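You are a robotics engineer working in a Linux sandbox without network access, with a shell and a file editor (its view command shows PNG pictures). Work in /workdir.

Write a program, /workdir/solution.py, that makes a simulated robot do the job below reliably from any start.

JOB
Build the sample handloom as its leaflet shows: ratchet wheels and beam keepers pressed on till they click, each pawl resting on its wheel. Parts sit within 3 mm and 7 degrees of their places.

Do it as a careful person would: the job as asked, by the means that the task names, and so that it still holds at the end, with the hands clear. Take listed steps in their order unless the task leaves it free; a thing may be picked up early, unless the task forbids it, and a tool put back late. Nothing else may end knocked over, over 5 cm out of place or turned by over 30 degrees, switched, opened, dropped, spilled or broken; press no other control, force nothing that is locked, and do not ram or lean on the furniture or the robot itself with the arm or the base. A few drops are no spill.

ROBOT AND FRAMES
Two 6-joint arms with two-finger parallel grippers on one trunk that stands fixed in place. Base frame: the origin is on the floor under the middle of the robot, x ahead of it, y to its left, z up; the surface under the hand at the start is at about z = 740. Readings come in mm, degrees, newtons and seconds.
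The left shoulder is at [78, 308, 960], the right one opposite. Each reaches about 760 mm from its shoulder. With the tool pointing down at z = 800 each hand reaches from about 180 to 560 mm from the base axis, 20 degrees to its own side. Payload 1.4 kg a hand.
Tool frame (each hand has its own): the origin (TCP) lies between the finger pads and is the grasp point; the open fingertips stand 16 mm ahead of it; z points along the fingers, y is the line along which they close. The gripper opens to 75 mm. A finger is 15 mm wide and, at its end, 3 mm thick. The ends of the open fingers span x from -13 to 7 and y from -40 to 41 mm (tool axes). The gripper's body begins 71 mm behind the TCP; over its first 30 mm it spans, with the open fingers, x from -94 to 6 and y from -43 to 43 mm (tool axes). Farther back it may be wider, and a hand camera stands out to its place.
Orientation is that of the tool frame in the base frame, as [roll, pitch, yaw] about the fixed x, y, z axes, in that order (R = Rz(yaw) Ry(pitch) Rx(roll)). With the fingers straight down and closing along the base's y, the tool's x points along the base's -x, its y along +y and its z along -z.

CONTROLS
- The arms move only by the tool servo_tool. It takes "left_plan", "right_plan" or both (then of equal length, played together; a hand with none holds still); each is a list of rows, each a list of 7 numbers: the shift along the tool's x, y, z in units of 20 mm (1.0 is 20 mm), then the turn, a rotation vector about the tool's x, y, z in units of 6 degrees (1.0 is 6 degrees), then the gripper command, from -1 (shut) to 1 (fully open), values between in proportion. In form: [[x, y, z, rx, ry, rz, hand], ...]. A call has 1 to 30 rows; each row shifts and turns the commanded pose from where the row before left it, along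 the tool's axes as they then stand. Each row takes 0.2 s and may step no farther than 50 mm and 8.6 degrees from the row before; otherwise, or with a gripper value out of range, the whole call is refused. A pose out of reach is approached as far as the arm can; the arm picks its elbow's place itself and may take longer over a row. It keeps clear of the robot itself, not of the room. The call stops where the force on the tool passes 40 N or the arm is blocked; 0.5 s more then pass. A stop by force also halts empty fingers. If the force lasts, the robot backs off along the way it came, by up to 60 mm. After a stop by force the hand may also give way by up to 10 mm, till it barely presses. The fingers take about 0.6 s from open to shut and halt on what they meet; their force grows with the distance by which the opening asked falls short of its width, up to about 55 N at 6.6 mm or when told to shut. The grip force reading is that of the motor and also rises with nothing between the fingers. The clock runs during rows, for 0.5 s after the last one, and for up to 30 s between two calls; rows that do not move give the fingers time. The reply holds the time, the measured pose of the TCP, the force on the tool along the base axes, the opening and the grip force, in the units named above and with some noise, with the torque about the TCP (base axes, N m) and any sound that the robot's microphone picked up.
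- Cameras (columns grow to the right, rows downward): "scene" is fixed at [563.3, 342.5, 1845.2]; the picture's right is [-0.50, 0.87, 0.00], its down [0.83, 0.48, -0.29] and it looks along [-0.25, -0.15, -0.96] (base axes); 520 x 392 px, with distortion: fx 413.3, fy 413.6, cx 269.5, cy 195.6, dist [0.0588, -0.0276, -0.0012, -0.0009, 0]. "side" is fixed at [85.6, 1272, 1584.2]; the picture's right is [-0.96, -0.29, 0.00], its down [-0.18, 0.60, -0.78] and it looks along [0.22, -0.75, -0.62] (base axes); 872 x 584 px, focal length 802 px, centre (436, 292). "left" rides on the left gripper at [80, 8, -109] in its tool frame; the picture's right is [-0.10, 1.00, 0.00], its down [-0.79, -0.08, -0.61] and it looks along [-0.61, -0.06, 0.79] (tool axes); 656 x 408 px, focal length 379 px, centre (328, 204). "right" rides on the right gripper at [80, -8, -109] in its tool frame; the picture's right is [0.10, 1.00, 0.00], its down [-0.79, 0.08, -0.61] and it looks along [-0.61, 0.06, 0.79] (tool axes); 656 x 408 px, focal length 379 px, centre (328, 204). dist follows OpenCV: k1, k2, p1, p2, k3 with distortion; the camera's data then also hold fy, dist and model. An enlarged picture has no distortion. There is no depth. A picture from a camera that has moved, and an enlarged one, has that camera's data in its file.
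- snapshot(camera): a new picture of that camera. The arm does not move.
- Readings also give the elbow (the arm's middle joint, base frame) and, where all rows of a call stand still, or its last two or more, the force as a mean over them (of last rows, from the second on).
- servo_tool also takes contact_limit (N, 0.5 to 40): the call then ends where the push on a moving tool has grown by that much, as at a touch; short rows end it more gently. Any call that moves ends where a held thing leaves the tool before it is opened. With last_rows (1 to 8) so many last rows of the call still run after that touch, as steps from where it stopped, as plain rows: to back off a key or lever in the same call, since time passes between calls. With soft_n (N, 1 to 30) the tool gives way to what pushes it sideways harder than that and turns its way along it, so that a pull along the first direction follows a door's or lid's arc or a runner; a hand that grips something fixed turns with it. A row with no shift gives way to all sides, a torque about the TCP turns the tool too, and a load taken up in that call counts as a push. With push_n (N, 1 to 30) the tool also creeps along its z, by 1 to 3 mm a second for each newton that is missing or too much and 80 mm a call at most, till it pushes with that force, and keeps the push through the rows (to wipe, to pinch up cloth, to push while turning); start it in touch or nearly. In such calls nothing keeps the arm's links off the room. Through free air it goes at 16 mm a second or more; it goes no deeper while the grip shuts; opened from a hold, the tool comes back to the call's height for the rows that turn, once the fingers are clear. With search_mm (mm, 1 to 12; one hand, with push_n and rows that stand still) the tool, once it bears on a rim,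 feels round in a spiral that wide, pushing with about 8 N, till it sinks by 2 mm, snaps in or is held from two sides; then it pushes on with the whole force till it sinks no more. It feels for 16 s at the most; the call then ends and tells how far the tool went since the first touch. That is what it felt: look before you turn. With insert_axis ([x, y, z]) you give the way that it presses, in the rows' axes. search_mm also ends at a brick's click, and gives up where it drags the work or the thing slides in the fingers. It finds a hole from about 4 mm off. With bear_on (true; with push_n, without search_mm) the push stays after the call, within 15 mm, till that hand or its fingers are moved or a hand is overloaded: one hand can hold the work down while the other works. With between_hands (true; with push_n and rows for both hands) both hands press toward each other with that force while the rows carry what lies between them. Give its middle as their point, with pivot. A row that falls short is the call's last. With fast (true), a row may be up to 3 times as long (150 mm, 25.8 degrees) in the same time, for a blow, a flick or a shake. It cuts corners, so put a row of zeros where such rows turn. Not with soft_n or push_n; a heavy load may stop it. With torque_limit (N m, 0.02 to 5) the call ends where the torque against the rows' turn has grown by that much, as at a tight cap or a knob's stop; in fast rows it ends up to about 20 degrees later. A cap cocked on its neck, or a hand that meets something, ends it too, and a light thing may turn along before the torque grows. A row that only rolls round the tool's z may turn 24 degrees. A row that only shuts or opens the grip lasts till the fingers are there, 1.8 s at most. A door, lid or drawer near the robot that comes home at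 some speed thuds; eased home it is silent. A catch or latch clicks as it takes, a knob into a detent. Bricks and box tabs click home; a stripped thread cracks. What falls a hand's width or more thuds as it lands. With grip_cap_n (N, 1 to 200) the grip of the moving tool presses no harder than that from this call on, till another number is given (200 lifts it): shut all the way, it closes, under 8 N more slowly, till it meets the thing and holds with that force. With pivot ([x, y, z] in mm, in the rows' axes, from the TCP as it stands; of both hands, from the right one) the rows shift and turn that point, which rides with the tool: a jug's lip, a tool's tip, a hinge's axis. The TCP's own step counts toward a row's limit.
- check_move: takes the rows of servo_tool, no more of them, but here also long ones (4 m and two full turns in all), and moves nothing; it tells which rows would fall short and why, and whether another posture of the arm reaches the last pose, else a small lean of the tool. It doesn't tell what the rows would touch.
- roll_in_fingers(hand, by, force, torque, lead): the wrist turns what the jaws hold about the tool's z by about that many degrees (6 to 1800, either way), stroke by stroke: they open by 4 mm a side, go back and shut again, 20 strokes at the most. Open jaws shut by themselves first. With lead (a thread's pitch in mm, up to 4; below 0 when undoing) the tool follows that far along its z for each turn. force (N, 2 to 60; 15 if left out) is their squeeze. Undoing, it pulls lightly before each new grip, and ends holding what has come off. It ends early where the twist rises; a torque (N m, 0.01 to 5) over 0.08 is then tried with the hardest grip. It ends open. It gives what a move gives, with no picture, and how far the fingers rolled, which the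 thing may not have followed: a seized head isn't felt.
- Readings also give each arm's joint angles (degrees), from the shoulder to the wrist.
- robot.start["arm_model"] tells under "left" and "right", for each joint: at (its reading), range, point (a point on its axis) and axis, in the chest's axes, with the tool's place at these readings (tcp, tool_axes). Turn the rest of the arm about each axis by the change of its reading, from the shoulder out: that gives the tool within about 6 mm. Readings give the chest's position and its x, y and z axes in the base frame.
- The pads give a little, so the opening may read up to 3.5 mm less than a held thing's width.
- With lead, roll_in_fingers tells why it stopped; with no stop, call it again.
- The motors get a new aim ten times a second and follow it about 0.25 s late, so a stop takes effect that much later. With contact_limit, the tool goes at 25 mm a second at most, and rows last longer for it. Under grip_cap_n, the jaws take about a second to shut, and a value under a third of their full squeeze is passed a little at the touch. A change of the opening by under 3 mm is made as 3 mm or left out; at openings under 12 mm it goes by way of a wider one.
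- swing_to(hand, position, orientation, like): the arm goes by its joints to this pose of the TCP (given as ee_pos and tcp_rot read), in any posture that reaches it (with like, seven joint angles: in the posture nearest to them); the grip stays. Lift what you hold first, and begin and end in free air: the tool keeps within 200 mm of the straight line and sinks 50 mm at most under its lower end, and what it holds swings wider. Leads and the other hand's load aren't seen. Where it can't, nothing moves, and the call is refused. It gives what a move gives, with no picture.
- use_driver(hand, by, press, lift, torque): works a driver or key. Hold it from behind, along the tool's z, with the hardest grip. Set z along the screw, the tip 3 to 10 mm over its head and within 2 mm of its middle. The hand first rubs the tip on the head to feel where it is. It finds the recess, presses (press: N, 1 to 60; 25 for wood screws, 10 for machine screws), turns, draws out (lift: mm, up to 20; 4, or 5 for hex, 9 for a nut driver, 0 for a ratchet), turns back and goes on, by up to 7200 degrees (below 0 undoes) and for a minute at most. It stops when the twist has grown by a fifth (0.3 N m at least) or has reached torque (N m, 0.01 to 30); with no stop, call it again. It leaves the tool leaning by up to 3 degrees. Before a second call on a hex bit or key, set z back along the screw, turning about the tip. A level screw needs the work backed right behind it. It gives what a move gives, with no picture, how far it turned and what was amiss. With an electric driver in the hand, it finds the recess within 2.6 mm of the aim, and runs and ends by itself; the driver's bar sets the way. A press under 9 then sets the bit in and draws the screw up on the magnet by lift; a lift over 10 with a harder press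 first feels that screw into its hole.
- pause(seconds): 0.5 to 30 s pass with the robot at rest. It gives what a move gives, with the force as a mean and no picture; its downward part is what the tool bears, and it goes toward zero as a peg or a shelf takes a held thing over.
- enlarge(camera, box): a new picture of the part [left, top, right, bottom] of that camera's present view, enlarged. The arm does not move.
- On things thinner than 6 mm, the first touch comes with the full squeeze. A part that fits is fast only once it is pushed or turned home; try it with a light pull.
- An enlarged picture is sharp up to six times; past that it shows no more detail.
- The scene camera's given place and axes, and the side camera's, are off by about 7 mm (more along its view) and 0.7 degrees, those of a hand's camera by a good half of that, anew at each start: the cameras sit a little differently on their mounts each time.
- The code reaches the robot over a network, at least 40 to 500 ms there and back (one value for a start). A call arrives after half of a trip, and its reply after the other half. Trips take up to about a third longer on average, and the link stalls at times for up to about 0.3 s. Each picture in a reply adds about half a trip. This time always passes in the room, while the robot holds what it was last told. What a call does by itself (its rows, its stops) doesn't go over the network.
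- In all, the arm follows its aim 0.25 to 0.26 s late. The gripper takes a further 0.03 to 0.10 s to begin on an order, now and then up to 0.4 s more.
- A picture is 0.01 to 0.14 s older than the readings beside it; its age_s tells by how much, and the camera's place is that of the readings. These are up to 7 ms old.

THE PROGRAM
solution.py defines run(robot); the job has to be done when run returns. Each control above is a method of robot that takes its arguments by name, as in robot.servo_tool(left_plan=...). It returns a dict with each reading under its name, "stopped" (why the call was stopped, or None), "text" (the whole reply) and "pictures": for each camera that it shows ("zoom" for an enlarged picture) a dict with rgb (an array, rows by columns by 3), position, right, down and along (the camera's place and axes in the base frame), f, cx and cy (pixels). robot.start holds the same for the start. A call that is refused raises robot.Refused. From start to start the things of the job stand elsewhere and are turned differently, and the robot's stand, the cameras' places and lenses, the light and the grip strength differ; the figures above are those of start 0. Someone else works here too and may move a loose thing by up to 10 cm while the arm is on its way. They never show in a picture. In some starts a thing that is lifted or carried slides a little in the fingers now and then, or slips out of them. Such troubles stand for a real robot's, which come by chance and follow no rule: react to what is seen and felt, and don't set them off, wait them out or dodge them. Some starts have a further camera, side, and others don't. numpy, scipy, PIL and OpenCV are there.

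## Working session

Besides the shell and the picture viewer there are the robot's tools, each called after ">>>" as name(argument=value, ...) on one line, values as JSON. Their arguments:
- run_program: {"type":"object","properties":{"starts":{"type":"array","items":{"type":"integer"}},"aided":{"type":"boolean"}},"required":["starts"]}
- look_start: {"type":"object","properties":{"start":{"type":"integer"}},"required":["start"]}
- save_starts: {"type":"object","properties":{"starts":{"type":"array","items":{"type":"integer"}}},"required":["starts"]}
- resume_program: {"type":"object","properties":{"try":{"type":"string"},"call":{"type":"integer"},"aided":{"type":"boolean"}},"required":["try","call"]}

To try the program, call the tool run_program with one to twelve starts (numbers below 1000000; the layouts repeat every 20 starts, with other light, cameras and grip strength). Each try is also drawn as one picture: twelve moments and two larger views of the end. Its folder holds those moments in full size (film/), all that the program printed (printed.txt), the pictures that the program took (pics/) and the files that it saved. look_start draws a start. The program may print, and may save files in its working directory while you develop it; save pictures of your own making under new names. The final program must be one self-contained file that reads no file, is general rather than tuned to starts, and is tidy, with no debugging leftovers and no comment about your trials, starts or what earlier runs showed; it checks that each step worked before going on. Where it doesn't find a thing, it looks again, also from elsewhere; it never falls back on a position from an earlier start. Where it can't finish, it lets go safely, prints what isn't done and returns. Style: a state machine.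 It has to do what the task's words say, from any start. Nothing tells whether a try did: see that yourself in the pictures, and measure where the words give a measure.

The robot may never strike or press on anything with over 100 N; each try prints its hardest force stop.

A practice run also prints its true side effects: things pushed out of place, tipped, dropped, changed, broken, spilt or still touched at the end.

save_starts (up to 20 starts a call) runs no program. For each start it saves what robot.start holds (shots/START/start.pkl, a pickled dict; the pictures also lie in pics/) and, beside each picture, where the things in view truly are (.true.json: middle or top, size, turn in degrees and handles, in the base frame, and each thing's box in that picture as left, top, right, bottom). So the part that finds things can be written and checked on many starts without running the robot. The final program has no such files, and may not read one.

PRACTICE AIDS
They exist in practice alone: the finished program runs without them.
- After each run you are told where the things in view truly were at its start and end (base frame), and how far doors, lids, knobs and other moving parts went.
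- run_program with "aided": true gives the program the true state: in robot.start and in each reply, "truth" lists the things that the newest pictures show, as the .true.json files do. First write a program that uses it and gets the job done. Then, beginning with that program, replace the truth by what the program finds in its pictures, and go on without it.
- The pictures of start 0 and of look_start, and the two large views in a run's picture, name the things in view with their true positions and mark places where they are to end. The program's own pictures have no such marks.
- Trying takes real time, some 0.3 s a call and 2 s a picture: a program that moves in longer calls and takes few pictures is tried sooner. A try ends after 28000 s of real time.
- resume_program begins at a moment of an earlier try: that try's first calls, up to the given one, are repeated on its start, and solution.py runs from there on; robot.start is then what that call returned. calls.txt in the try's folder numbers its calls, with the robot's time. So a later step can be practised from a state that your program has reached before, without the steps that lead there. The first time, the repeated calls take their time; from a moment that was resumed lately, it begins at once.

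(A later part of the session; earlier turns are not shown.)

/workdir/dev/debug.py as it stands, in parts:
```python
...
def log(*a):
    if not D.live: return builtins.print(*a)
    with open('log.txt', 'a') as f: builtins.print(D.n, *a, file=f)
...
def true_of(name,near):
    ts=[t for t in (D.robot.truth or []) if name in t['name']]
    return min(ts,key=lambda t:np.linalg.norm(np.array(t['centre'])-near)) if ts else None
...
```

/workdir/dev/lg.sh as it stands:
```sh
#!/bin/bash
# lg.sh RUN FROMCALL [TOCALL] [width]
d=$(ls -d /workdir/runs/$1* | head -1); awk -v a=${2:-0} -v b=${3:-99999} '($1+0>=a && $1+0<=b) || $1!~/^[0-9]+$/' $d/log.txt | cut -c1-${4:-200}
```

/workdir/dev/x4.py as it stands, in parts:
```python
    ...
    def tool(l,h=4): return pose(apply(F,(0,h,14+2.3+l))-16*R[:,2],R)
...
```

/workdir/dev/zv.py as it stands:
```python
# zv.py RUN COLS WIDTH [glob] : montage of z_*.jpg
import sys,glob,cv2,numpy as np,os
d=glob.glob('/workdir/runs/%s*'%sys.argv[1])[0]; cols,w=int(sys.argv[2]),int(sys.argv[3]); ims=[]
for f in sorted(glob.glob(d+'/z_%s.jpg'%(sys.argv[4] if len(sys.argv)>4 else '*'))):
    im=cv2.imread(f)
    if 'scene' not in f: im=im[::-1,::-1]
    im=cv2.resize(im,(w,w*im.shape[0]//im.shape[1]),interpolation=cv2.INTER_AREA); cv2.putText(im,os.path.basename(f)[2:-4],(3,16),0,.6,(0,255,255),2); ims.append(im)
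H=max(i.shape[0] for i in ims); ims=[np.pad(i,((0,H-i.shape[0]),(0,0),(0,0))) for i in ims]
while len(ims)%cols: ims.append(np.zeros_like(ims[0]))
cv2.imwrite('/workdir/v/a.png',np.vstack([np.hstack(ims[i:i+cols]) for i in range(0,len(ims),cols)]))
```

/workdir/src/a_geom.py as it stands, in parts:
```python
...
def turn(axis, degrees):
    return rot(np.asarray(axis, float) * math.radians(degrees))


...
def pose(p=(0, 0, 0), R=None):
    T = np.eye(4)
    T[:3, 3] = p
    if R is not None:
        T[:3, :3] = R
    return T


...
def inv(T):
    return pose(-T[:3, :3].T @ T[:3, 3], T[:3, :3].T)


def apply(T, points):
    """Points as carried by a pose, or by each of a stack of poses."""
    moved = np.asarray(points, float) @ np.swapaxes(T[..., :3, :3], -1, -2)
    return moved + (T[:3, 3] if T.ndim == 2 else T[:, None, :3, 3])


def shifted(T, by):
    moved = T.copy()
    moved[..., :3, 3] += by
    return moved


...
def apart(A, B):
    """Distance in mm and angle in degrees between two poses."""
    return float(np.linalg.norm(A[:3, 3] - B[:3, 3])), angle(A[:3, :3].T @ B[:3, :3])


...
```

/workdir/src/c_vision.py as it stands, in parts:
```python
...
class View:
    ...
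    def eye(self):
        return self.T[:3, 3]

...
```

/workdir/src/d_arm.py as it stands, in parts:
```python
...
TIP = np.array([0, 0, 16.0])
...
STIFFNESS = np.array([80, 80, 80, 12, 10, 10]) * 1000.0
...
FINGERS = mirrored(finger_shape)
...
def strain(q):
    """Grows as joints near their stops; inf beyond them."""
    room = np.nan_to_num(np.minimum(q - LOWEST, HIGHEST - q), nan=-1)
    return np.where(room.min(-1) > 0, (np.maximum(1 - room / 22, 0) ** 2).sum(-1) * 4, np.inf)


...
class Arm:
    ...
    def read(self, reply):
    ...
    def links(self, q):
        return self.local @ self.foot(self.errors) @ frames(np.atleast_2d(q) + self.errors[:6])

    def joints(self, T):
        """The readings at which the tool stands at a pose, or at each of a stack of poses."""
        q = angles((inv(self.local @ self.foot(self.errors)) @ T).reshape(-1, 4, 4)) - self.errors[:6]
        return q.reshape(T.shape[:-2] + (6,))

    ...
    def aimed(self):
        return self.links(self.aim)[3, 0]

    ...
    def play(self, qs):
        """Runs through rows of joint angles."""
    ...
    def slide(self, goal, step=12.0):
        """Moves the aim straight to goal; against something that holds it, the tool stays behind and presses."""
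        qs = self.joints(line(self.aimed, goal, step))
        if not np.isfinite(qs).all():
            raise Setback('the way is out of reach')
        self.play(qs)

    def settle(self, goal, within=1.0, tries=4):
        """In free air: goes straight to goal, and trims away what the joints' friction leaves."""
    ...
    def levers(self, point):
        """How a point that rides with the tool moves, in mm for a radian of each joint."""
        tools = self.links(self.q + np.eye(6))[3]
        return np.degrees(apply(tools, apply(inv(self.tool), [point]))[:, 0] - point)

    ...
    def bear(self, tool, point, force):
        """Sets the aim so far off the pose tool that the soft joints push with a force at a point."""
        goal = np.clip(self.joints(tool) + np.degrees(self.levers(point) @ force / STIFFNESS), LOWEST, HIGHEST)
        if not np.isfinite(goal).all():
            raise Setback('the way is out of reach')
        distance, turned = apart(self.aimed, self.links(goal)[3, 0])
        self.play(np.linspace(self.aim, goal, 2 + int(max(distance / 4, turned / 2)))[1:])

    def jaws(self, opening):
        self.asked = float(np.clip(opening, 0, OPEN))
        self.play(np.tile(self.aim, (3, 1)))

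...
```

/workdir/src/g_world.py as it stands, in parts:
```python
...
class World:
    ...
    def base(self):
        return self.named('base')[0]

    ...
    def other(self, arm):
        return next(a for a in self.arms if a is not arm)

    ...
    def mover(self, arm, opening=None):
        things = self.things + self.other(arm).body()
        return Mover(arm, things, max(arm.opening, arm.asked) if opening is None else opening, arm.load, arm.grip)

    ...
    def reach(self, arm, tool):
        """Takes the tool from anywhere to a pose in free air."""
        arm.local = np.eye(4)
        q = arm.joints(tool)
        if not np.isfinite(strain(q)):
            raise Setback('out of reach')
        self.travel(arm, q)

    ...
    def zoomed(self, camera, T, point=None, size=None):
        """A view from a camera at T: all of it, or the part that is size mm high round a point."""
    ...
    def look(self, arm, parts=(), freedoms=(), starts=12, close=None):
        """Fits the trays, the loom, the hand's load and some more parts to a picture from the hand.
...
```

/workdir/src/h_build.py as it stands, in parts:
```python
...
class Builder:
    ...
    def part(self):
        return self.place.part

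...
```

View /workdir/v/a.png

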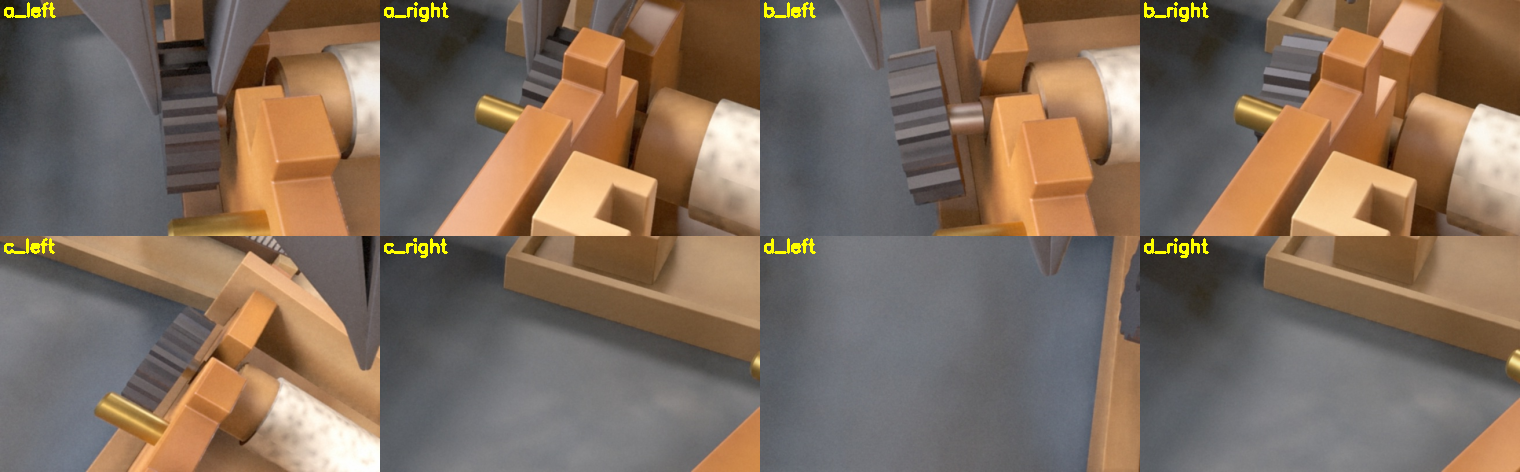

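```bash
cd /workdir && cat > dev/x5.py <<'EOF'
def see(I,tag,arms=None):
    w=I.world; o=w.other(I.arm); p=apply(I.seated,(0,0,0))
    for a in arms or (o,I.arm):
        v=w.zoomed(a.name,a.tool@a.mount,p,70); cv2.imwrite('z_%s_%s.jpg'%(tag,a.name),(255*(v.rgb[:,:,::-1]/255)**.7).astype(np.uint8))
    t=true_of('cloth',p); b=true_of('base',p); log(tag,t and t['centre'],b and b['centre'])
def EXPERIMENT(b,name):
    I=b.insertion; a=I.arm; w=b.world; part=I.part; F=I.frame
    I.leaning[:]=False; I.bear(0)
    a.load=None; a.jaws(19); a.slide(a.aimed@pose(-30*Z),8); see(I,'b')
    R0=I.tool((0,0),0)[:3,:3]
    def sh(tag): log(tag,apply(inv(F),apply(a.tool,TIP)),'F',a.force@F[:3,:3],'open',a.opening,a.reply[a.name+'_grip_force'])
    for th,h in((0,18),(20,14)):
        a.jaws(46)
        R=turn(F[:3,0],th)@R0
        if (R[:,2]@F[:3,2])>0.01: R=turn(F[:3,0],-th)@R0
        T=pose(apply(F,(0,h,1))-16*R[:,2],R)
        a.settle(T@pose(-22*Z),2); a.settle(T); sh('at')
        for cap in (6,10,15,20,30,45):
            a.asked=0; a.read(w.robot.servo_tool(**{a.name+'_plan':[[0]*6+[-1]]*8},grip_cap_n=cap)); sh('cap%d'%cap)
            if a.clicked: break
        see(I,'c%d'%th)
        a.jaws(46); a.slide(a.aimed@pose(-30*Z),8); see(I,'d%d'%th)
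        if a.clicked: break
EOF
python3 dev/mk.py resume=023_start0:778_release exp=dev/x5.py
```

```text
resume 023_start0 state0778_release.pk
1911 lines
```

>>> resume_program(try="023_start0", call=778, aided=true)

```text
start 0: the program ran to its end; ended at 1008 s after 36 calls; force stops 0; side effects: none; picture: runs/025_start0/film.png
truly, at the start (base frame, mm): loom base middle [345.0, 172.0, 751.0], turned -89.0 degrees; pinned loom side middle [328.0, 560.0, 801.0], turned 3.0 degrees; cross rail middle [330.0, 512.0, 771.0], turned 3.0 degrees; cloth beam middle [358.0, -59.0, 772.0], turned -93.0 degrees; pawl middle [380.0, -223.0, 751.0], turned -3.0 degrees; heddle post middle [215.0, 397.0, 804.0], turned -87.0 degrees; plain loom side middle [325.0, 614.0, 801.0], turned 3.0 degrees; cross rail middle [333.0, 470.0, 771.0], turned 3.0 degrees; warp beam middle [355.0, -123.0, 772.0], turned -93.0 degrees; pawl middle [458.0, -227.0, 751.0], turned -3.0 degrees; heddle post middle [459.0, 411.0, 804.0], turned -87.0 degrees; heddle middle [335.0, 428.0, 794.0], turned 3.0 degrees; sample shuttle middle [352.0, -171.0, 755.0], turned -93.0 degrees; beam keeper middle [201.0, -278.0, 760.0], turned 171.0 degrees; beam keeper middle [312.0, -267.0, 764.0], turned -3.0 degrees; beam keeper middle [356.0, -289.0, 765.0], turned -3.0 degrees
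truly, at the end (base frame, mm): loom base middle [345.0, 172.0, 751.0], turned -89.0 degrees; pinned loom side middle [249.0, 171.0, 800.0], turned -89.0 degrees; cross rail middle [342.0, 301.0, 814.0], turned 1.0 degrees; cloth beam middle [345.0, 258.0, 803.0], turned -89.0 degrees; pawl middle [380.0, -223.0, 751.0], turned -3.0 degrees; heddle post middle [409.0, 173.0, 800.0], turned -89.0 degrees; plain loom side middle [430.0, 174.0, 801.0], turned -89.0 degrees; cross rail middle [347.0, 44.0, 814.0], turned 1.0 degrees; warp beam middle [348.0, 87.0, 803.0], turned -89.0 degrees; pawl middle [458.0, -227.0, 751.0], turned -3.0 degrees; heddle post middle [281.0, 171.0, 800.0], turned 91.0 degrees; heddle middle [335.0, 428.0, 794.0], turned 3.0 degrees; sample shuttle middle [352.0, -171.0, 755.0], turned -93.0 degrees; beam keeper middle [201.0, -278.0, 760.0], turned 171.0 degrees; beam keeper middle [312.0, -267.0, 764.0], turned -3.0 degrees; beam keeper middle [356.0, -289.0, 764.0], turned -3.0 degrees
```

```bash
cd /workdir && dev/lg.sh 025 0 9999 260 | head -90; python3 dev/zv.py 025 4 380
```

```text
779       B0 at [0.5 1.2 2.2] tilt [-0.4 -0.1  0.2] F [-2.   0.5 -4. ] 
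783 b [346.0, 258.0, 803.0] [345.0, 172.0, 751.0]
786 at [ 0.6 18.5  0.9] F [-0.   2.4  0.3] open 46.4 0.2
787 cap6 [ 0.  18.  -0.4] F [-0.4 -0.   0.7] open 25.7 7.8
788 cap10 [ 0.  18.  -0.4] F [ 0.5 -0.3  1.1] open 25.7 7.4
789 cap15 [ 0.5 17.9 -0.5] F [-1.4  0.6 -0.2] open 25.5 15.9
790 cap20 [-0.1 18.  -0.4] F [ 1.7 -0.3 -0.8] open 25.3 20.8
791 cap30 [ 0.4 17.9 -0.4] F [-1.   0.4 -0.9] open 25.2 26.9
792 cap45 [ 0.4 18.  -0. ] F [-0.3  0.9 -1. ] open 25.0 42.7
794 c0 [345.0, 258.0, 803.0] [345.0, 172.0, 751.0]
798 d0 [345.0, 258.0, 803.0] [345.0, 172.0, 751.0]
802 at [-0.6 13.8  0.5] F [ 0.7  1.1 -0.4] open 46.1 0.0
803 cap6 [ 0.4 14.7 -0.9] F [-1.4  0.1  0.5] open 29.6 8.0
804 cap10 [ 0.4 14.7 -0.9] F [-0.7  0.3 -0.7] open 29.6 7.5
805 cap15 [ 0.  14.7 -1. ] F [ 0.4 -0.3 -0.1] open 29.2 15.1
806 cap20 [ 0.4 14.7 -0.9] F [-1.   1.1  0.2] open 29.1 20.2
807 cap30 [ 0.  14.8 -0.9] F [ 0.2  0.  -1.7] open 28.9 26.9
808 cap45 [-0.  14.9 -0.8] F [ 0.1  0.5 -1.9] open 28.6 41.8
810 c20 [345.0, 258.0, 803.0] [345.0, 172.0, 751.0]
814 d20 [345.0, 258.0, 803.0] [345.0, 172.0, 751.0]
814 END clock 1007 real 49
```

View /workdir/v/a.png

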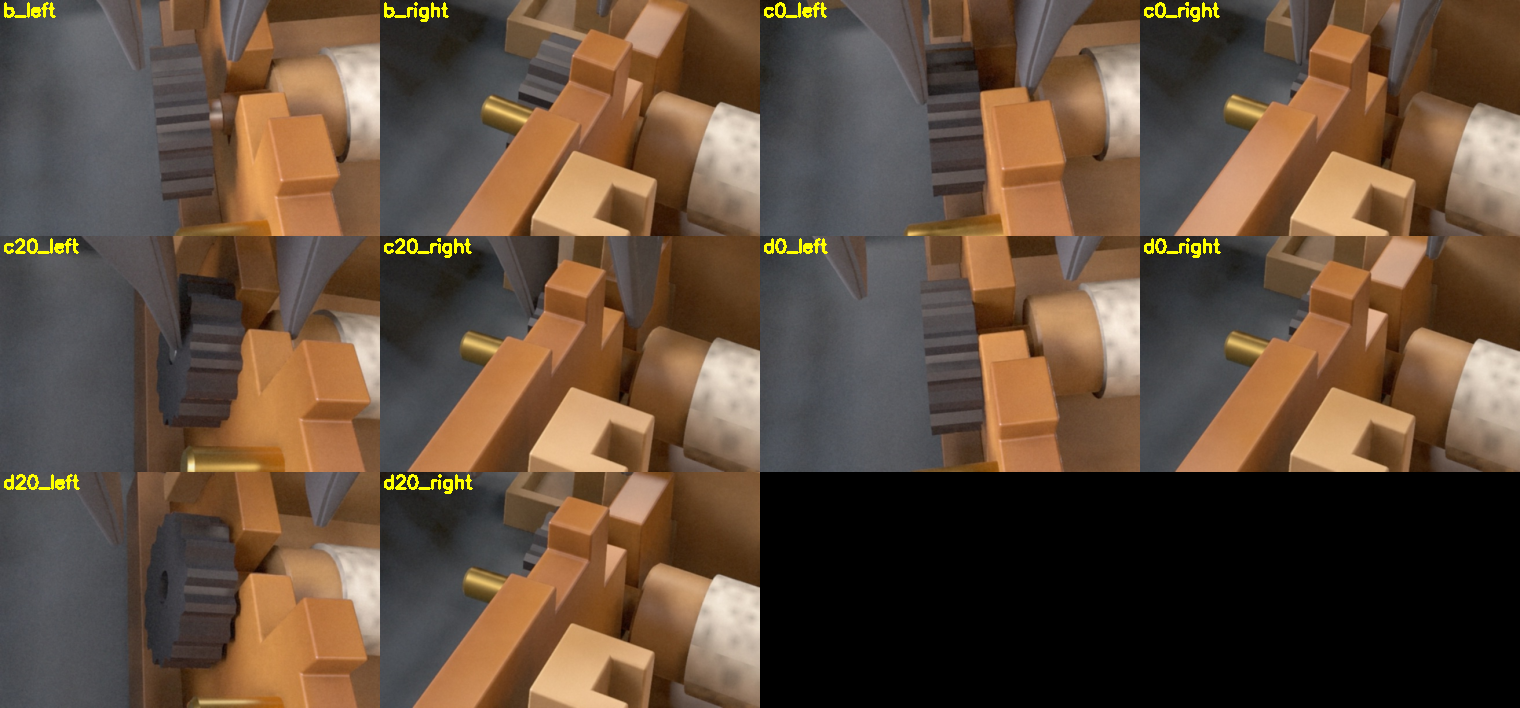

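```bash
cd /workdir
python3 - <<'EOF'
import cv2,numpy as np
a=cv2.imread('runs/025_start0/z_d20_left.jpg')[::-1,::-1]; b=cv2.imread('runs/024_start0/z_c_left.jpg')[::-1,::-1]
cv2.imwrite('v/a.png',np.hstack([a,b]))
EOF
ls runs/004_start1/pics | head -40
```

```text
000_left.json
000_left.png
000_right.json
000_right.png
000_scene.json
000_scene.png
000_side.json
000_side.png
003_left.json
003_left.png
004_zoom.json
004_zoom.png
005_zoom.json
005_zoom.png
006_zoom.json
006_zoom.png
007_zoom.json
007_zoom.png
008_zoom.json
008_zoom.png
009_zoom.json
009_zoom.png
011_zoom.json
011_zoom.png
016_left.json
016_left.png
017_zoom.json
017_zoom.png
018_zoom.json
018_zoom.png
019_zoom.json
019_zoom.png
022_left.json
022_left.png
023_zoom.json
023_zoom.png
025_zoom.json
025_zoom.png
026_zoom.json
026_zoom.png
```

View /workdir/v/a.png

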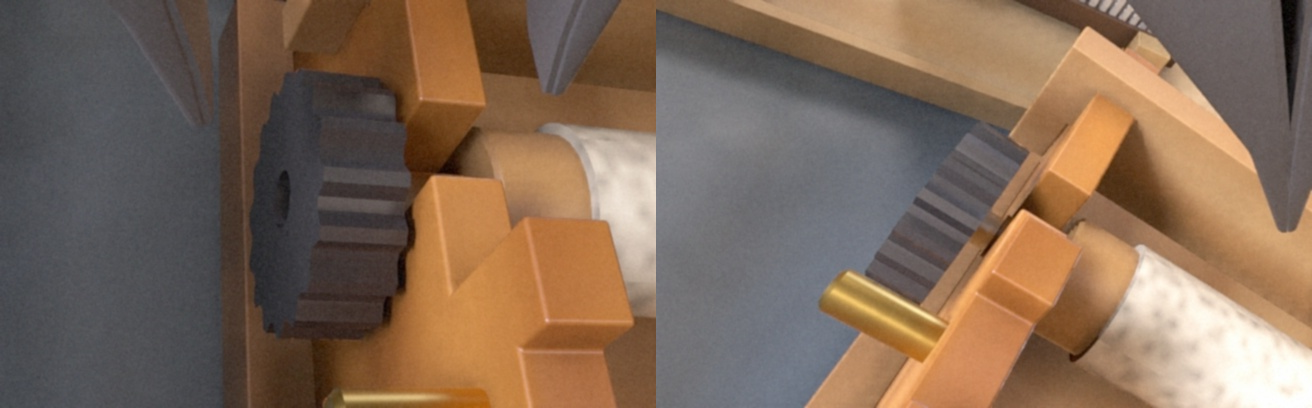

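```bash
cd /workdir && cat > dev/plib.py <<'EOF'
def see(I,tag,arms=None,p=None):
    w=I.world; o=w.other(I.arm); p=apply(I.seated,(0,0,0)) if p is None else p
    for a in arms or (o,I.arm):
        v=w.zoomed(a.name,a.tool@a.mount,p,70); cv2.imwrite('z_%s_%s.jpg'%(tag,a.name),(255*(v.rgb[:,:,::-1]/255)**.7).astype(np.uint8))
    t=true_of('cloth',p); b=true_of('base',p); log(tag,t and t['centre'],b and b['centre'])
TIPS=np.array([(x,y,15.8) for x in(6.1,-5.5) for y in(-2.3,2.3)])
def pokes(w,a,point,d,back=8):
    Rs=Rotation.random(20000,0).as_matrix(); Rs=Rs[(Rs[:,:,2]@d>.25)&(Rs[:,2,2]<-.2)]
    pts=np.vstack([f.corners for f in FINGERS]); ld=np.einsum('nij,i->nj',Rs,d)
    keep=(ld@pts.T).max(1)<(ld@TIPS.T).max(1)+.01; Rs,ld=Rs[keep],ld[keep]
    wt=np.exp((ld@TIPS.T)*1.5); tips=wt@TIPS/wt.sum(1,keepdims=True)
    T=np.tile(np.eye(4),(len(Rs),1,1)); T[:,:3,:3]=Rs; T[:,:3,3]=point-np.einsum('nij,nj->ni',Rs,tips)
    q=a.joints(shifted(T,-back*d)); c=strain(q); ok=np.flatnonzero(np.isfinite(c)); ok=ok[np.argsort(c[ok])][:400]
    room=w.mover(a,0).room(q[ok],back-1.); out=[]
    for k,r in zip(ok,room):
        if r>back-3:
            tools=a.links(q[k]+np.eye(6))[3]; lv=np.degrees(apply(tools,[tips[k]])[:,0]-(point-back*d))
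            defl=np.degrees(lv@d*20/STIFFNESS); out.append((c[k]+strain(q[k]+defl)+np.abs(defl).max()/8,k,defl))
    out.sort(key=lambda o:o[0]); log(a.name,len(ok),len(out),out[0],q[out[0][1]],T[out[0][1]][:3,2])
    return T[out[0][1]],tips[out[0][1]]
def push(a,T,tip,d,f):
    p=apply(a.tool,tip); goal=apply(T,tip); a.bear(shifted(T,d*((p-goal)@d)),p,f*d)
    p=apply(a.tool,tip)-goal; log('   ',a.name,f,'depth %.1f'%(p@d),'side',p-d*(p@d),'F %.1f'%(a.force@-d),'off %.0f %.1f'%apart(a.tool,a.aimed))
EOF
cat dev/plib.py > dev/x6.py; cat >> dev/x6.py <<'EOF'
def EXPERIMENT(b,name):
    I=b.insertion; a=I.arm; w=b.world; part=I.part; F=I.frame; o=w.other(a); d=-F[:3,2]
    I.leaning[:]=False; I.bear(0)
    a.load=None; a.jaws(19); a.slide(a.aimed@pose(-45*Z),8); part.T=shifted(I.seated,-5*d); a.jaws(0); o.jaws(0)
    B=w.base.T; To,to=pokes(w,o,apply(B,(-85,107.6,42)),-d); w.reach(o,shifted(To,8*d+25*Z)); w.look(o,starts=24); o.settle(shifted(To,6*d))
    Ta,ta=pokes(w,a,apply(w.base.T,(-85,-112,46)),d); w.reach(a,shifted(Ta,-8*d+25*Z)); w.look(a,starts=24); a.settle(shifted(Ta,-6*d))
    Ta=shifted(Ta,5*d); a.slide(shifted(Ta,2*d),2); o.slide(shifted(To,-3*d),2); see(I,'a',[a])
    for f in (3,5,7,9,11,13,15,17,19,21,23,25,28,31):
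        push(o,To,to,-d,f); push(a,Ta,ta,d,f)
        if f in(5,11): see(I,'b%02d'%f,[a])
        if a.clicked: break
    see(I,'c',[a])
    for g in np.arange(f-3,-3,-3): push(o,To,to,-d,max(g,0)); push(a,Ta,ta,d,max(g,0))
    a.slide(shifted(Ta,-12*d),3); a.slide(shifted(a.aimed,30*Z)); see(I,'d',[a])
EOF
python3 dev/mk.py resume=023_start0:778_release exp=dev/x6.py
```

```text
resume 023_start0 state0778_release.pk
1925 lines
```

>>> resume_program(try="023_start0", call=778, aided=true)

```text
start 0: the program ran to its end; ended at 961 s after 5 calls; force stops 0; side effects: none; picture: runs/026_start0/film.png
truly, at the start (base frame, mm): loom base middle [345.0, 172.0, 751.0], turned -89.0 degrees; pinned loom side middle [328.0, 560.0, 801.0], turned 3.0 degrees; cross rail middle [330.0, 512.0, 771.0], turned 3.0 degrees; cloth beam middle [358.0, -59.0, 772.0], turned -93.0 degrees; pawl middle [380.0, -223.0, 751.0], turned -3.0 degrees; heddle post middle [215.0, 397.0, 804.0], turned -87.0 degrees; plain loom side middle [325.0, 614.0, 801.0], turned 3.0 degrees; cross rail middle [333.0, 470.0, 771.0], turned 3.0 degrees; warp beam middle [355.0, -123.0, 772.0], turned -93.0 degrees; pawl middle [458.0, -227.0, 751.0], turned -3.0 degrees; heddle post middle [459.0, 411.0, 804.0], turned -87.0 degrees; heddle middle [335.0, 428.0, 794.0], turned 3.0 degrees; sample shuttle middle [352.0, -171.0, 755.0], turned -93.0 degrees; beam keeper middle [201.0, -278.0, 760.0], turned 171.0 degrees; beam keeper middle [312.0, -267.0, 764.0], turned -3.0 degrees; beam keeper middle [356.0, -289.0, 765.0], turned -3.0 degrees
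truly, at the end (base frame, mm): loom base middle [345.0, 172.0, 751.0], turned -89.0 degrees; pinned loom side middle [252.0, 171.0, 801.0], turned -89.0 degrees; cross rail middle [344.0, 301.0, 814.0], turned 1.0 degrees; cloth beam middle [346.0, 258.0, 803.0], turned -89.0 degrees; pawl middle [380.0, -223.0, 751.0], turned -3.0 degrees; heddle post middle [410.0, 173.0, 800.0], turned -89.0 degrees; plain loom side middle [430.0, 174.0, 800.0], turned -89.0 degrees; cross rail middle [348.0, 44.0, 814.0], turned 1.0 degrees; warp beam middle [348.0, 88.0, 803.0], turned -89.0 degrees; pawl middle [458.0, -227.0, 751.0], turned -3.0 degrees; heddle post middle [281.0, 171.0, 800.0], turned 91.0 degrees; heddle middle [335.0, 428.0, 794.0], turned 3.0 degrees; sample shuttle middle [352.0, -171.0, 755.0], turned -93.0 degrees; beam keeper middle [201.0, -278.0, 760.0], turned 171.0 degrees; beam keeper middle [312.0, -267.0, 764.0], turned -3.0 degrees; beam keeper middle [356.0, -289.0, 764.0], turned -3.0 degrees
s, initial, where)
ValueError: zero-size array to reduction operation minimum which has no identity
```

```bash
cd /workdir && dev/lg.sh 026 0 9999 220 | head -90; python3 dev/zv.py 026 3 500
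```

```text
779       B0 at [0.5 1.1 2.2] tilt [-0.4 -0.1  0.2] F [-2.   0.5 -3.8] 
783 Traceback (most recent call last):
  File "solution.py", line 1860, in run
    if EXPERIMENT: EXPERIMENT(b, name)
                   ~~~~~~~~~~^^^^^^^^^
  File "solution.py", line 1915, in EXPERIMENT
    B=w.base.T; To,to=pokes(w,o,apply(B,(-85,107.6,42)),-d); w.reach(o,shifted(To,8*d+25*Z)); w.look(o,starts=24); o.settle(shifted(To,6*d))
                      ~~~~~^^^^^^^^^^^^^^^^^^^^^^^^^^^^^^^^
  File "solution.py", line 1901, in pokes
    room=w.mover(a,0).room(q[ok],back-1.); out=[]
  File "solution.py", line 900, in room
    room = np.minimum(self.obstacles.room(pieces[:-2] + loaded, most), self.GUARDED.room(read, most + 3) - 3)
                      ~~~~~~~~~~~~~~~~~~~^^^^^^^^^^^^^^^^^^^^^^^^^^^^
  File "solution.py", line 880, in room
    for k in np.argsort(far.min(1)):
                        ~~~~~~~^^^
    return umr_minimum(a, axis, None, out, keepdims, initial, where)
ValueError: zero-size array to reduction operation minimum which has no identity

783 END clock 961 real 4Traceback (most recent call last):
  File "/workdir/dev/zv.py", line 8, in <module>
    H=max(i.shape[0] for i in ims); ims=[np.pad(i,((0,H-i.shape[0]),(0,0),(0,0))) for i in ims]
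ValueError: max() iterable argument is empty
```

View /workdir/v/a.png

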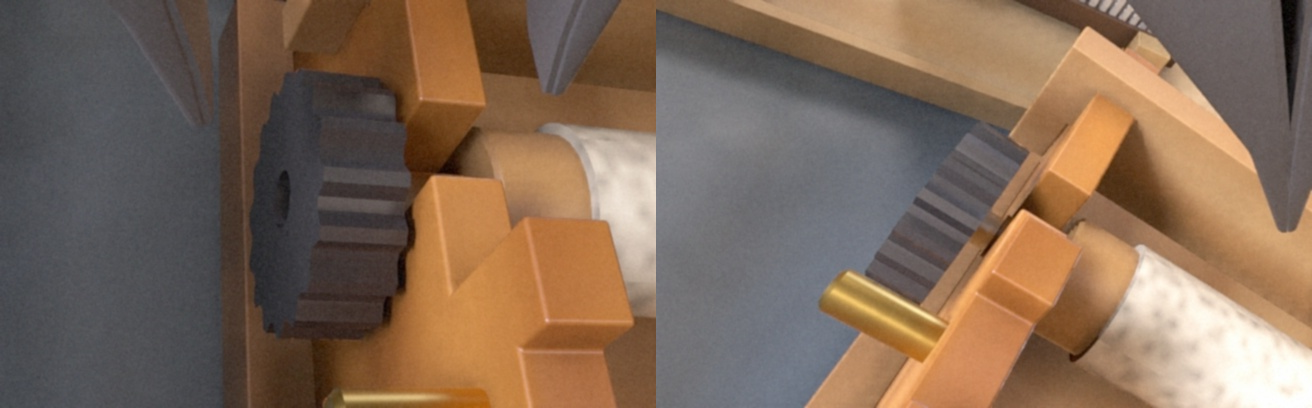

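```bash
cd /workdir && cat dev/plib.py > dev/x7.py; cat >> dev/x7.py <<'EOF'
def EXPERIMENT(b,name):
    I=b.insertion; a=I.arm; w=b.world; part=I.part; F=I.frame
    I.leaning[:]=False; I.bear(0)
    a.load=None; a.jaws(19); a.slide(a.aimed@pose(-35*Z),8); part.T=shifted(I.seated,5*F[:3,2])
    R0=I.tool((0,0),0)[:3,:3]; th=11
    R=turn(F[:3,0],th)@R0
    if (R[:,2]@F[:3,2])>0.01: R=turn(F[:3,0],-th)@R0
    op=56; s=np.sign(R[:,1]@-F[:3,2]); a.jaws(op)
    def tip(k): return np.array([0,k*s*a.opening/2,15.8])
    def sh(tag): log(tag,'in',apply(inv(w.base.T)@a.tool,tip(1))-(-85,0,40.6),'out',apply(inv(w.base.T)@a.tool,tip(-1))-(-85,0,40.6),'F',a.force@w.base.T[:3,:3],'open',a.opening,a.reply[a.name+'_grip_force'],'off %.0f %.1f'%apart(a.tool,a.aimed))
    def T(): return pose(apply(w.base.T,(-85,-64,55.6))-R@tip(1),R)
    a.settle(T()@pose(-20*Z),2); w.look(a,starts=24); a.settle(T()@pose(-6*Z)); sh('hover'); a.slide(shifted(T(),-3*Z),2); sh('touch'); see(I,'a')
    for f in (6,12,18,24):
        p=apply(a.tool,tip(1)); a.bear(shifted(T(),(p-apply(T(),tip(1)))*Z),p,-f*Z); sh('press %d'%f)
    see(I,'b')
    for cap in (6,10,13,16,19,22,26,30):
        a.asked=0; a.read(w.robot.servo_tool(**{a.name+'_plan':[[0]*6+[-1]]*8},grip_cap_n=cap)); sh('cap%d'%cap)
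        if cap==10: see(I,'b2')
        if a.clicked or a.opening<33: break
    see(I,'c')
    for f in (12,0):
        p=apply(a.tool,tip(1)); a.bear(a.tool,p,-f*Z)
    a.jaws(50); a.slide(a.aimed@pose(-30*Z),8); see(I,'d')
EOF
python3 dev/mk.py resume=023_start0:778_release exp=dev/x7.py
```

```text
resume 023_start0 state0778_release.pk
1934 lines
```

>>> resume_program(try="023_start0", call=778, aided=true)

```text
start 0: the program ran to its end; ended at 991 s after 30 calls; force stops 0; side effects: none; picture: runs/027_start0/film.png
truly, at the start (base frame, mm): loom base middle [345.0, 172.0, 751.0], turned -89.0 degrees; pinned loom side middle [328.0, 560.0, 801.0], turned 3.0 degrees; cross rail middle [330.0, 512.0, 771.0], turned 3.0 degrees; cloth beam middle [358.0, -59.0, 772.0], turned -93.0 degrees; pawl middle [380.0, -223.0, 751.0], turned -3.0 degrees; heddle post middle [215.0, 397.0, 804.0], turned -87.0 degrees; plain loom side middle [325.0, 614.0, 801.0], turned 3.0 degrees; cross rail middle [333.0, 470.0, 771.0], turned 3.0 degrees; warp beam middle [355.0, -123.0, 772.0], turned -93.0 degrees; pawl middle [458.0, -227.0, 751.0], turned -3.0 degrees; heddle post middle [459.0, 411.0, 804.0], turned -87.0 degrees; heddle middle [335.0, 428.0, 794.0], turned 3.0 degrees; sample shuttle middle [352.0, -171.0, 755.0], turned -93.0 degrees; beam keeper middle [201.0, -278.0, 760.0], turned 171.0 degrees; beam keeper middle [312.0, -267.0, 764.0], turned -3.0 degrees; beam keeper middle [356.0, -289.0, 765.0], turned -3.0 degrees
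truly, at the end (base frame, mm): loom base middle [345.0, 172.0, 751.0], turned -89.0 degrees; pinned loom side middle [250.0, 170.0, 800.0], turned -89.0 degrees; cross rail middle [342.0, 300.0, 814.0], turned 1.0 degrees; cloth beam middle [345.0, 258.0, 803.0], turned -89.0 degrees; pawl middle [380.0, -223.0, 751.0], turned -3.0 degrees; heddle post middle [410.0, 173.0, 800.0], turned -89.0 degrees; plain loom side middle [430.0, 174.0, 801.0], turned -89.0 degrees; cross rail middle [347.0, 44.0, 814.0], turned 1.0 degrees; warp beam middle [348.0, 87.0, 803.0], turned -89.0 degrees; pawl middle [458.0, -227.0, 751.0], turned -3.0 degrees; heddle post middle [281.0, 171.0, 800.0], turned 91.0 degrees; heddle middle [335.0, 428.0, 794.0], turned 3.0 degrees; sample shuttle middle [352.0, -171.0, 755.0], turned -93.0 degrees; beam keeper middle [201.0, -278.0, 760.0], turned 171.0 degrees; beam keeper middle [312.0, -267.0, 764.0], turned -3.0 degrees; beam keeper middle [356.0, -289.0, 764.0], turned -3.0 degrees
```

```bash
cd /workdir && dev/lg.sh 027 0 9999 220 | head -90; python3 dev/zv.py 027 3 500 '*left'
```

```text
779       B0 at [0.5 1.2 2.2] tilt [-0.4 -0.1  0.2] F [-2.   0.5 -4. ] 
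784    fit 103 sc 146 cam [-2.5  1.9 -2. ] 0.2 | base 0.75/69 [ 0.5 -0.3  0. ] 0.0 | frame tray 0.81/42 [ 0.6 -1.   0. ] 0.3 | plain side 0.50/34  | pinned side 0.78/158  | rail 0.94/159  | cloth beam 0.73/136  0.4s
786 hover in [  0.8 -65.1  20.3] out [   0.3 -120.4    9.3] F [-0.8 -0.6 -0.8] open 56.4 0.1 off 1 0.2
787 touch in [  0.1 -62.5  13.5] out [  -0.3 -117.6    2.2] F [0.8 0.1 2.5] open 56.3 0.1 off 2 0.2
789 a [346.0, 258.0, 803.0] [345.0, 172.0, 751.0]
790 press 6 in [  1.3 -63.6  12.4] out [   0.7 -118.9    1.4] F [0.5 1.  6. ] open 56.4 0.4 off 23 4.5
791    TEXT ["left hand out of reach, approached as far as the arm can: row 6 (row 6: the arm would meet the robot's body; short by 4.0 mm and 1.0 degrees)"] {'stopped': None}
791 press 12 in [  1.3 -65.7  11.9] out [   0.7 -121.     1.1] F [ 1.8 -1.5 10.8] open 56.4 0.1 off 44 8.9
792    TEXT ["left hand out of reach, approached as far as the arm can: row 1 (row 1: the arm would meet the robot's body; short by 4.0 mm and 1.0 degrees)"] {'stopped': None}
792 press 18 in [  1.3 -65.7  11.9] out [   0.7 -121.     1.1] F [ 0.6 -0.6 11.1] open 56.4 0.7 off 66 13.3
793    TEXT ["left hand out of reach, approached as far as the arm can: row 1 (row 1: the arm would meet the robot's body; short by 4.0 mm and 1.0 degrees)"] {'stopped': None}
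793 press 24 in [  1.3 -65.7  11.9] out [   0.7 -121.     1.1] F [ 0.9 -0.8 11.3] open 56.4 1.1 off 87 17.8
795 b [345.0, 258.0, 803.0] [345.0, 172.0, 751.0]
796 cap6 in [  1.5 -66.6  11.6] out [   1.  -111.4    2.2] F [-0.4 -0.4  9.9] open 45.7 3.6 off 91 18.6
797 cap10 in [  1.6 -74.8  10.9] out [   1.1 -110.1    3.8] F [-0.  -0.3 11.8] open 36.0 5.8 off 88 18.1
799 b2 [346.0, 258.0, 803.0] [345.0, 172.0, 751.0]
800 cap13 in [  1.4 -77.4  11. ] out [   0.8 -109.6    4.7] F [ 0.2 -0.1 14. ] open 32.8 7.7 off 88 17.7
802 c [346.0, 258.0, 803.0] [345.0, 172.0, 751.0]
808 d [345.0, 258.0, 803.0] [345.0, 172.0, 751.0]
808 END clock 990 real 48
```

View /workdir/v/a.png

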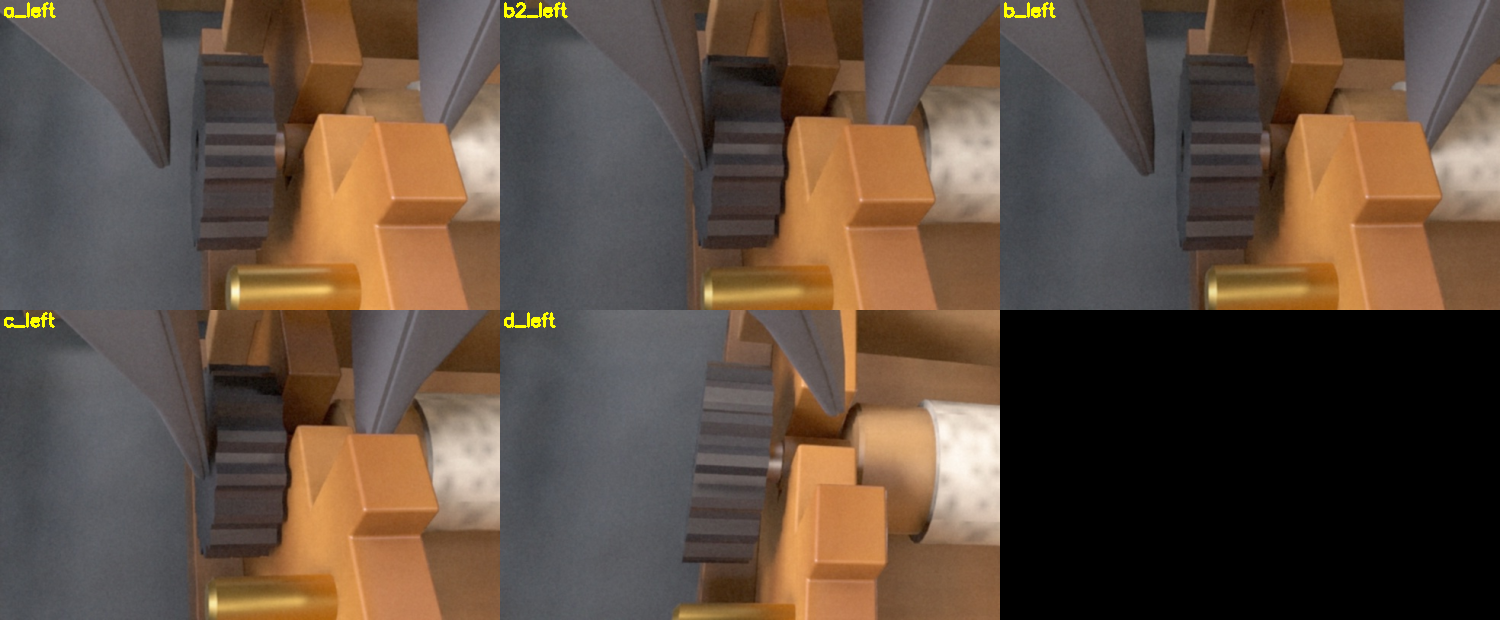

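```bash
cd /workdir && python3 - <<'EOF'
s=open('dev/x7.py').read()
a=s.index("    for f in (6,12,18,24):"); b=s.index("    a.jaws(50); a.slide")
s=s[:a]+'''    d=-F[:3,2]
    def bear(N,P):
        p=apply(a.tool,tip(1)); o=apply(a.tool,tip(-1)); T0=pose(p-R@tip(1),R); T0=shifted(T0,F[:3,0]*((apply(w.base.T,(-85,0,0))-p)@F[:3,0]))
        goal=a.joints(T0)+np.degrees((a.levers(p)@(-N*Z)+a.levers(o)@(P*d))/STIFFNESS)
        dist,tu=apart(a.aimed,a.links(goal)[3,0]); a.play(np.linspace(a.aim,goal,2+int(max(dist/4,tu/2)))[1:]); sh('N %d P %d'%(N,P))
    bear(3,0); a.jaws(45); bear(5,0); a.jaws(41); sh('closed')
    for P in (3,5,7,9,11,13,15,17,19,21,23):
        bear(3+P,P)
        if a.clicked or apply(inv(w.base.T)@a.tool,tip(-1))[1]>-95: break
    see(I,'c')
    for p in np.r_[np.arange(P-5,0,-5),0]: bear(p+1,p)
'''+s[b:]
open('dev/x8.py','w').write(s)
EOF
python3 dev/mk.py resume=023_start0:778_release exp=dev/x8.py
```

```text
resume 023_start0 state0778_release.pk
1935 lines
```

>>> resume_program(try="023_start0", call=778, aided=true)

```text
start 0: the program ran to its end; ended at 996 s after 40 calls; force stops 0; side effects: none; picture: runs/028_start0/film.png
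truly, at the start (base frame, mm): loom base middle [345.0, 172.0, 751.0], turned -89.0 degrees; pinned loom side middle [328.0, 560.0, 801.0], turned 3.0 degrees; cross rail middle [330.0, 512.0, 771.0], turned 3.0 degrees; cloth beam middle [358.0, -59.0, 772.0], turned -93.0 degrees; pawl middle [380.0, -223.0, 751.0], turned -3.0 degrees; heddle post middle [215.0, 397.0, 804.0], turned -87.0 degrees; plain loom side middle [325.0, 614.0, 801.0], turned 3.0 degrees; cross rail middle [333.0, 470.0, 771.0], turned 3.0 degrees; warp beam middle [355.0, -123.0, 772.0], turned -93.0 degrees; pawl middle [458.0, -227.0, 751.0], turned -3.0 degrees; heddle post middle [459.0, 411.0, 804.0], turned -87.0 degrees; heddle middle [335.0, 428.0, 794.0], turned 3.0 degrees; sample shuttle middle [352.0, -171.0, 755.0], turned -93.0 degrees; beam keeper middle [201.0, -278.0, 760.0], turned 171.0 degrees; beam keeper middle [312.0, -267.0, 764.0], turned -3.0 degrees; beam keeper middle [356.0, -289.0, 765.0], turned -3.0 degrees
truly, at the end (base frame, mm): loom base middle [345.0, 172.0, 751.0], turned -89.0 degrees; pinned loom side middle [250.0, 171.0, 800.0], turned -89.0 degrees; cross rail middle [342.0, 301.0, 814.0], turned 1.0 degrees; cloth beam middle [345.0, 258.0, 803.0], turned -89.0 degrees; pawl middle [380.0, -223.0, 751.0], turned -3.0 degrees; heddle post middle [410.0, 173.0, 800.0], turned -89.0 degrees; plain loom side middle [430.0, 174.0, 801.0], turned -89.0 degrees; cross rail middle [347.0, 44.0, 814.0], turned 1.0 degrees; warp beam middle [348.0, 88.0, 803.0], turned -89.0 degrees; pawl middle [458.0, -227.0, 751.0], turned -3.0 degrees; heddle post middle [281.0, 171.0, 800.0], turned 91.0 degrees; heddle middle [335.0, 428.0, 794.0], turned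 3.0 degrees; sample shuttle middle [352.0, -171.0, 755.0], turned -93.0 degrees; beam keeper middle [201.0, -278.0, 760.0], turned 171.0 degrees; beam keeper middle [312.0, -267.0, 764.0], turned -3.0 degrees; beam keeper middle [356.0, -289.0, 764.0], turned -3.0 degrees
```

```bash
cd /workdir && dev/lg.sh 028 0 9999 220 | head -90; python3 dev/zv.py 028 3 500 '*left'
```

```text
779       B0 at [0.5 1.2 2.2] tilt [-0.4 -0.1  0.2] F [-2.   0.5 -4. ] 
784    fit 103 sc 143 cam [-2.9  1.5 -2.3] 0.3 | base 0.76/70 [ 0.7 -0.3  0. ] 0.1 | frame tray 0.85/39 [ 0.4 -1.   0. ] 0.4 | plain side 0.32/34  | pinned side 0.75/157  | rail 0.89/160  | cloth beam 0.75/136  0.2s
789 hover in [  0.4 -64.9  20.7] out [   0.3 -120.2    9.5] F [1.5 1.1 0. ] open 56.4 0.0 off 1 0.3
790 touch in [  1.2 -64.1  13.6] out [   1.1 -119.3    2.3] F [ 0.2 -0.3  1.2] open 56.4 0.0 off 2 0.3
792 a [346.0, 258.0, 803.0] [345.0, 172.0, 751.0]
793 N 3 P 0 in [  1.1 -65.4  13.3] out [   0.4 -120.7    2.2] F [0.4 2.1 3.2] open 56.4 0.2 off 11 2.2
795 N 5 P 0 in [  0.3 -67.5  12.9] out [  -0.1 -112.1    3.3] F [ 1.4 -0.3  4. ] open 45.6 0.6 off 18 4.3
796 closed in [  0.3 -69.1  12.8] out [  -0.1 -109.9    4.3] F [1.8 1.7 3.9] open 41.7 1.6 off 19 4.0
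797 N 6 P 3 in [  0.4 -66.5  13.2] out [   0.1 -107.3    4.4] F [-0.9 -0.9  6.3] open 41.7 1.3 off 6 1.4
798 N 8 P 5 in [ -0.3 -65.5  13.3] out [  -0.5 -106.2    4.6] F [-0.5 -4.2  7.8] open 41.7 0.7 off 13 2.8
799 N 10 P 7 in [ -0.6 -64.6  13.5] out [  -0.8 -105.4    5. ] F [ 0.1 -6.6  8. ] open 41.7 0.9 off 21 5.0
800 N 12 P 9 in [ -0.8 -64.   13.4] out [  -0.9 -104.8    5. ] F [ 0.2 -7.4  8.4] open 41.7 1.0 off 31 7.0
801 N 14 P 11 in [ -1.2 -62.9  13.4] out [  -1.2 -103.7    4.8] F [-1.6 -5.5 11.8] open 41.7 1.4 off 39 8.7
802 N 16 P 13 in [ -1.1 -62.3  13.4] out [  -1.3 -103.2    5. ] F [-1.9 -8.7 16.2] open 41.8 1.7 off 48 10.9
803 N 18 P 15 in [ -0.9 -61.8  13.6] out [  -1.1 -102.8    5.1] F [ -0.1 -14.3  16.2] open 41.8 1.9 off 58 13.0
804 N 20 P 17 in [ -1.2 -61.3  13.6] out [  -1.4 -102.2    5.1] F [  1.  -12.4  15.8] open 41.8 2.1 off 67 15.0
805 N 22 P 19 in [ -1.5 -60.6  13.5] out [  -1.5 -101.5    5. ] F [  0.1 -13.   19.8] open 41.8 2.6 off 76 17.0
806 N 24 P 21 in [ -1.7 -60.   13.7] out [  -1.8 -101.1    5.2] F [  0.9 -18.4  20.3] open 42.0 3.0 off 85 19.0
807 N 26 P 23 in [ -1.6 -59.4  14. ] out [  -1.7 -100.8    5.5] F [ -0.1 -18.1  21.4] open 42.2 3.7 off 94 21.2
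809 c [348.0, 258.0, 803.0] [345.0, 172.0, 751.0]
810 N 19 P 18 in [ -1.4 -60.3  13.9] out [  -1.4 -101.7    5.6] F [  2.8 -15.3  12.6] open 42.3 4.3 off 79 17.5
811 N 14 P 13 in [ -1.1 -61.1  13.8] out [  -1.1 -102.5    5.4] F [ 0.5 -6.8 10.8] open 42.3 4.7 off 57 12.5
812 N 9 P 8 in [ -0.6 -62.1  13.8] out [  -0.8 -103.6    5.5] F [-0.4 -8.6  7. ] open 42.3 5.0 off 34 7.6
813 N 4 P 3 in [ -0.1 -63.5  13.9] out [  -0.3 -104.6    5.5] F [ 1.3 -2.8  4. ] open 42.0 2.8 off 12 2.3
814 N 1 P 0 in [  1.  -67.2  13.4] out [   0.7 -108.1    5.3] F [0.8 1.4 0.6] open 41.7 0.4 off 2 0.5
818 d [345.0, 258.0, 803.0] [345.0, 172.0, 751.0]
818 END clock 995 real 46
```

View /workdir/v/a.png

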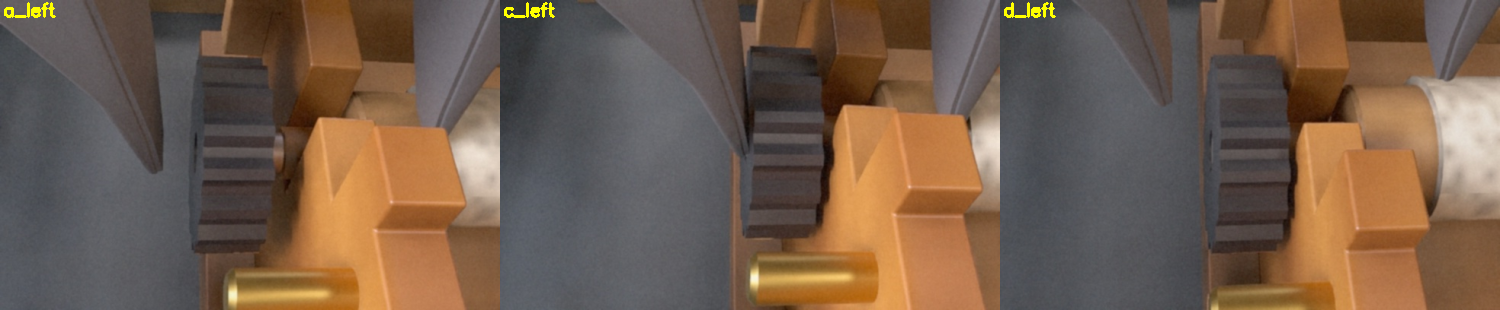

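```bash
cd /workdir && python3 - <<'EOF'
s=open('dev/x8.py').read()
s=s.replace('''        bear(3+P,P)
''','''        bear(3+P,P); a.asked=0; a.read(w.robot.servo_tool(**{a.name+'_plan':[[0]*6+[-1]]*6},grip_cap_n=3+.8*P)); sh('   cap%d'%(3+.8*P))
''')
open('dev/x8.py','w').write(s)
EOF
python3 dev/mk.py resume=023_start0:778_release exp=dev/x8.py
```

```text
resume 023_start0 state0778_release.pk
1935 lines
```

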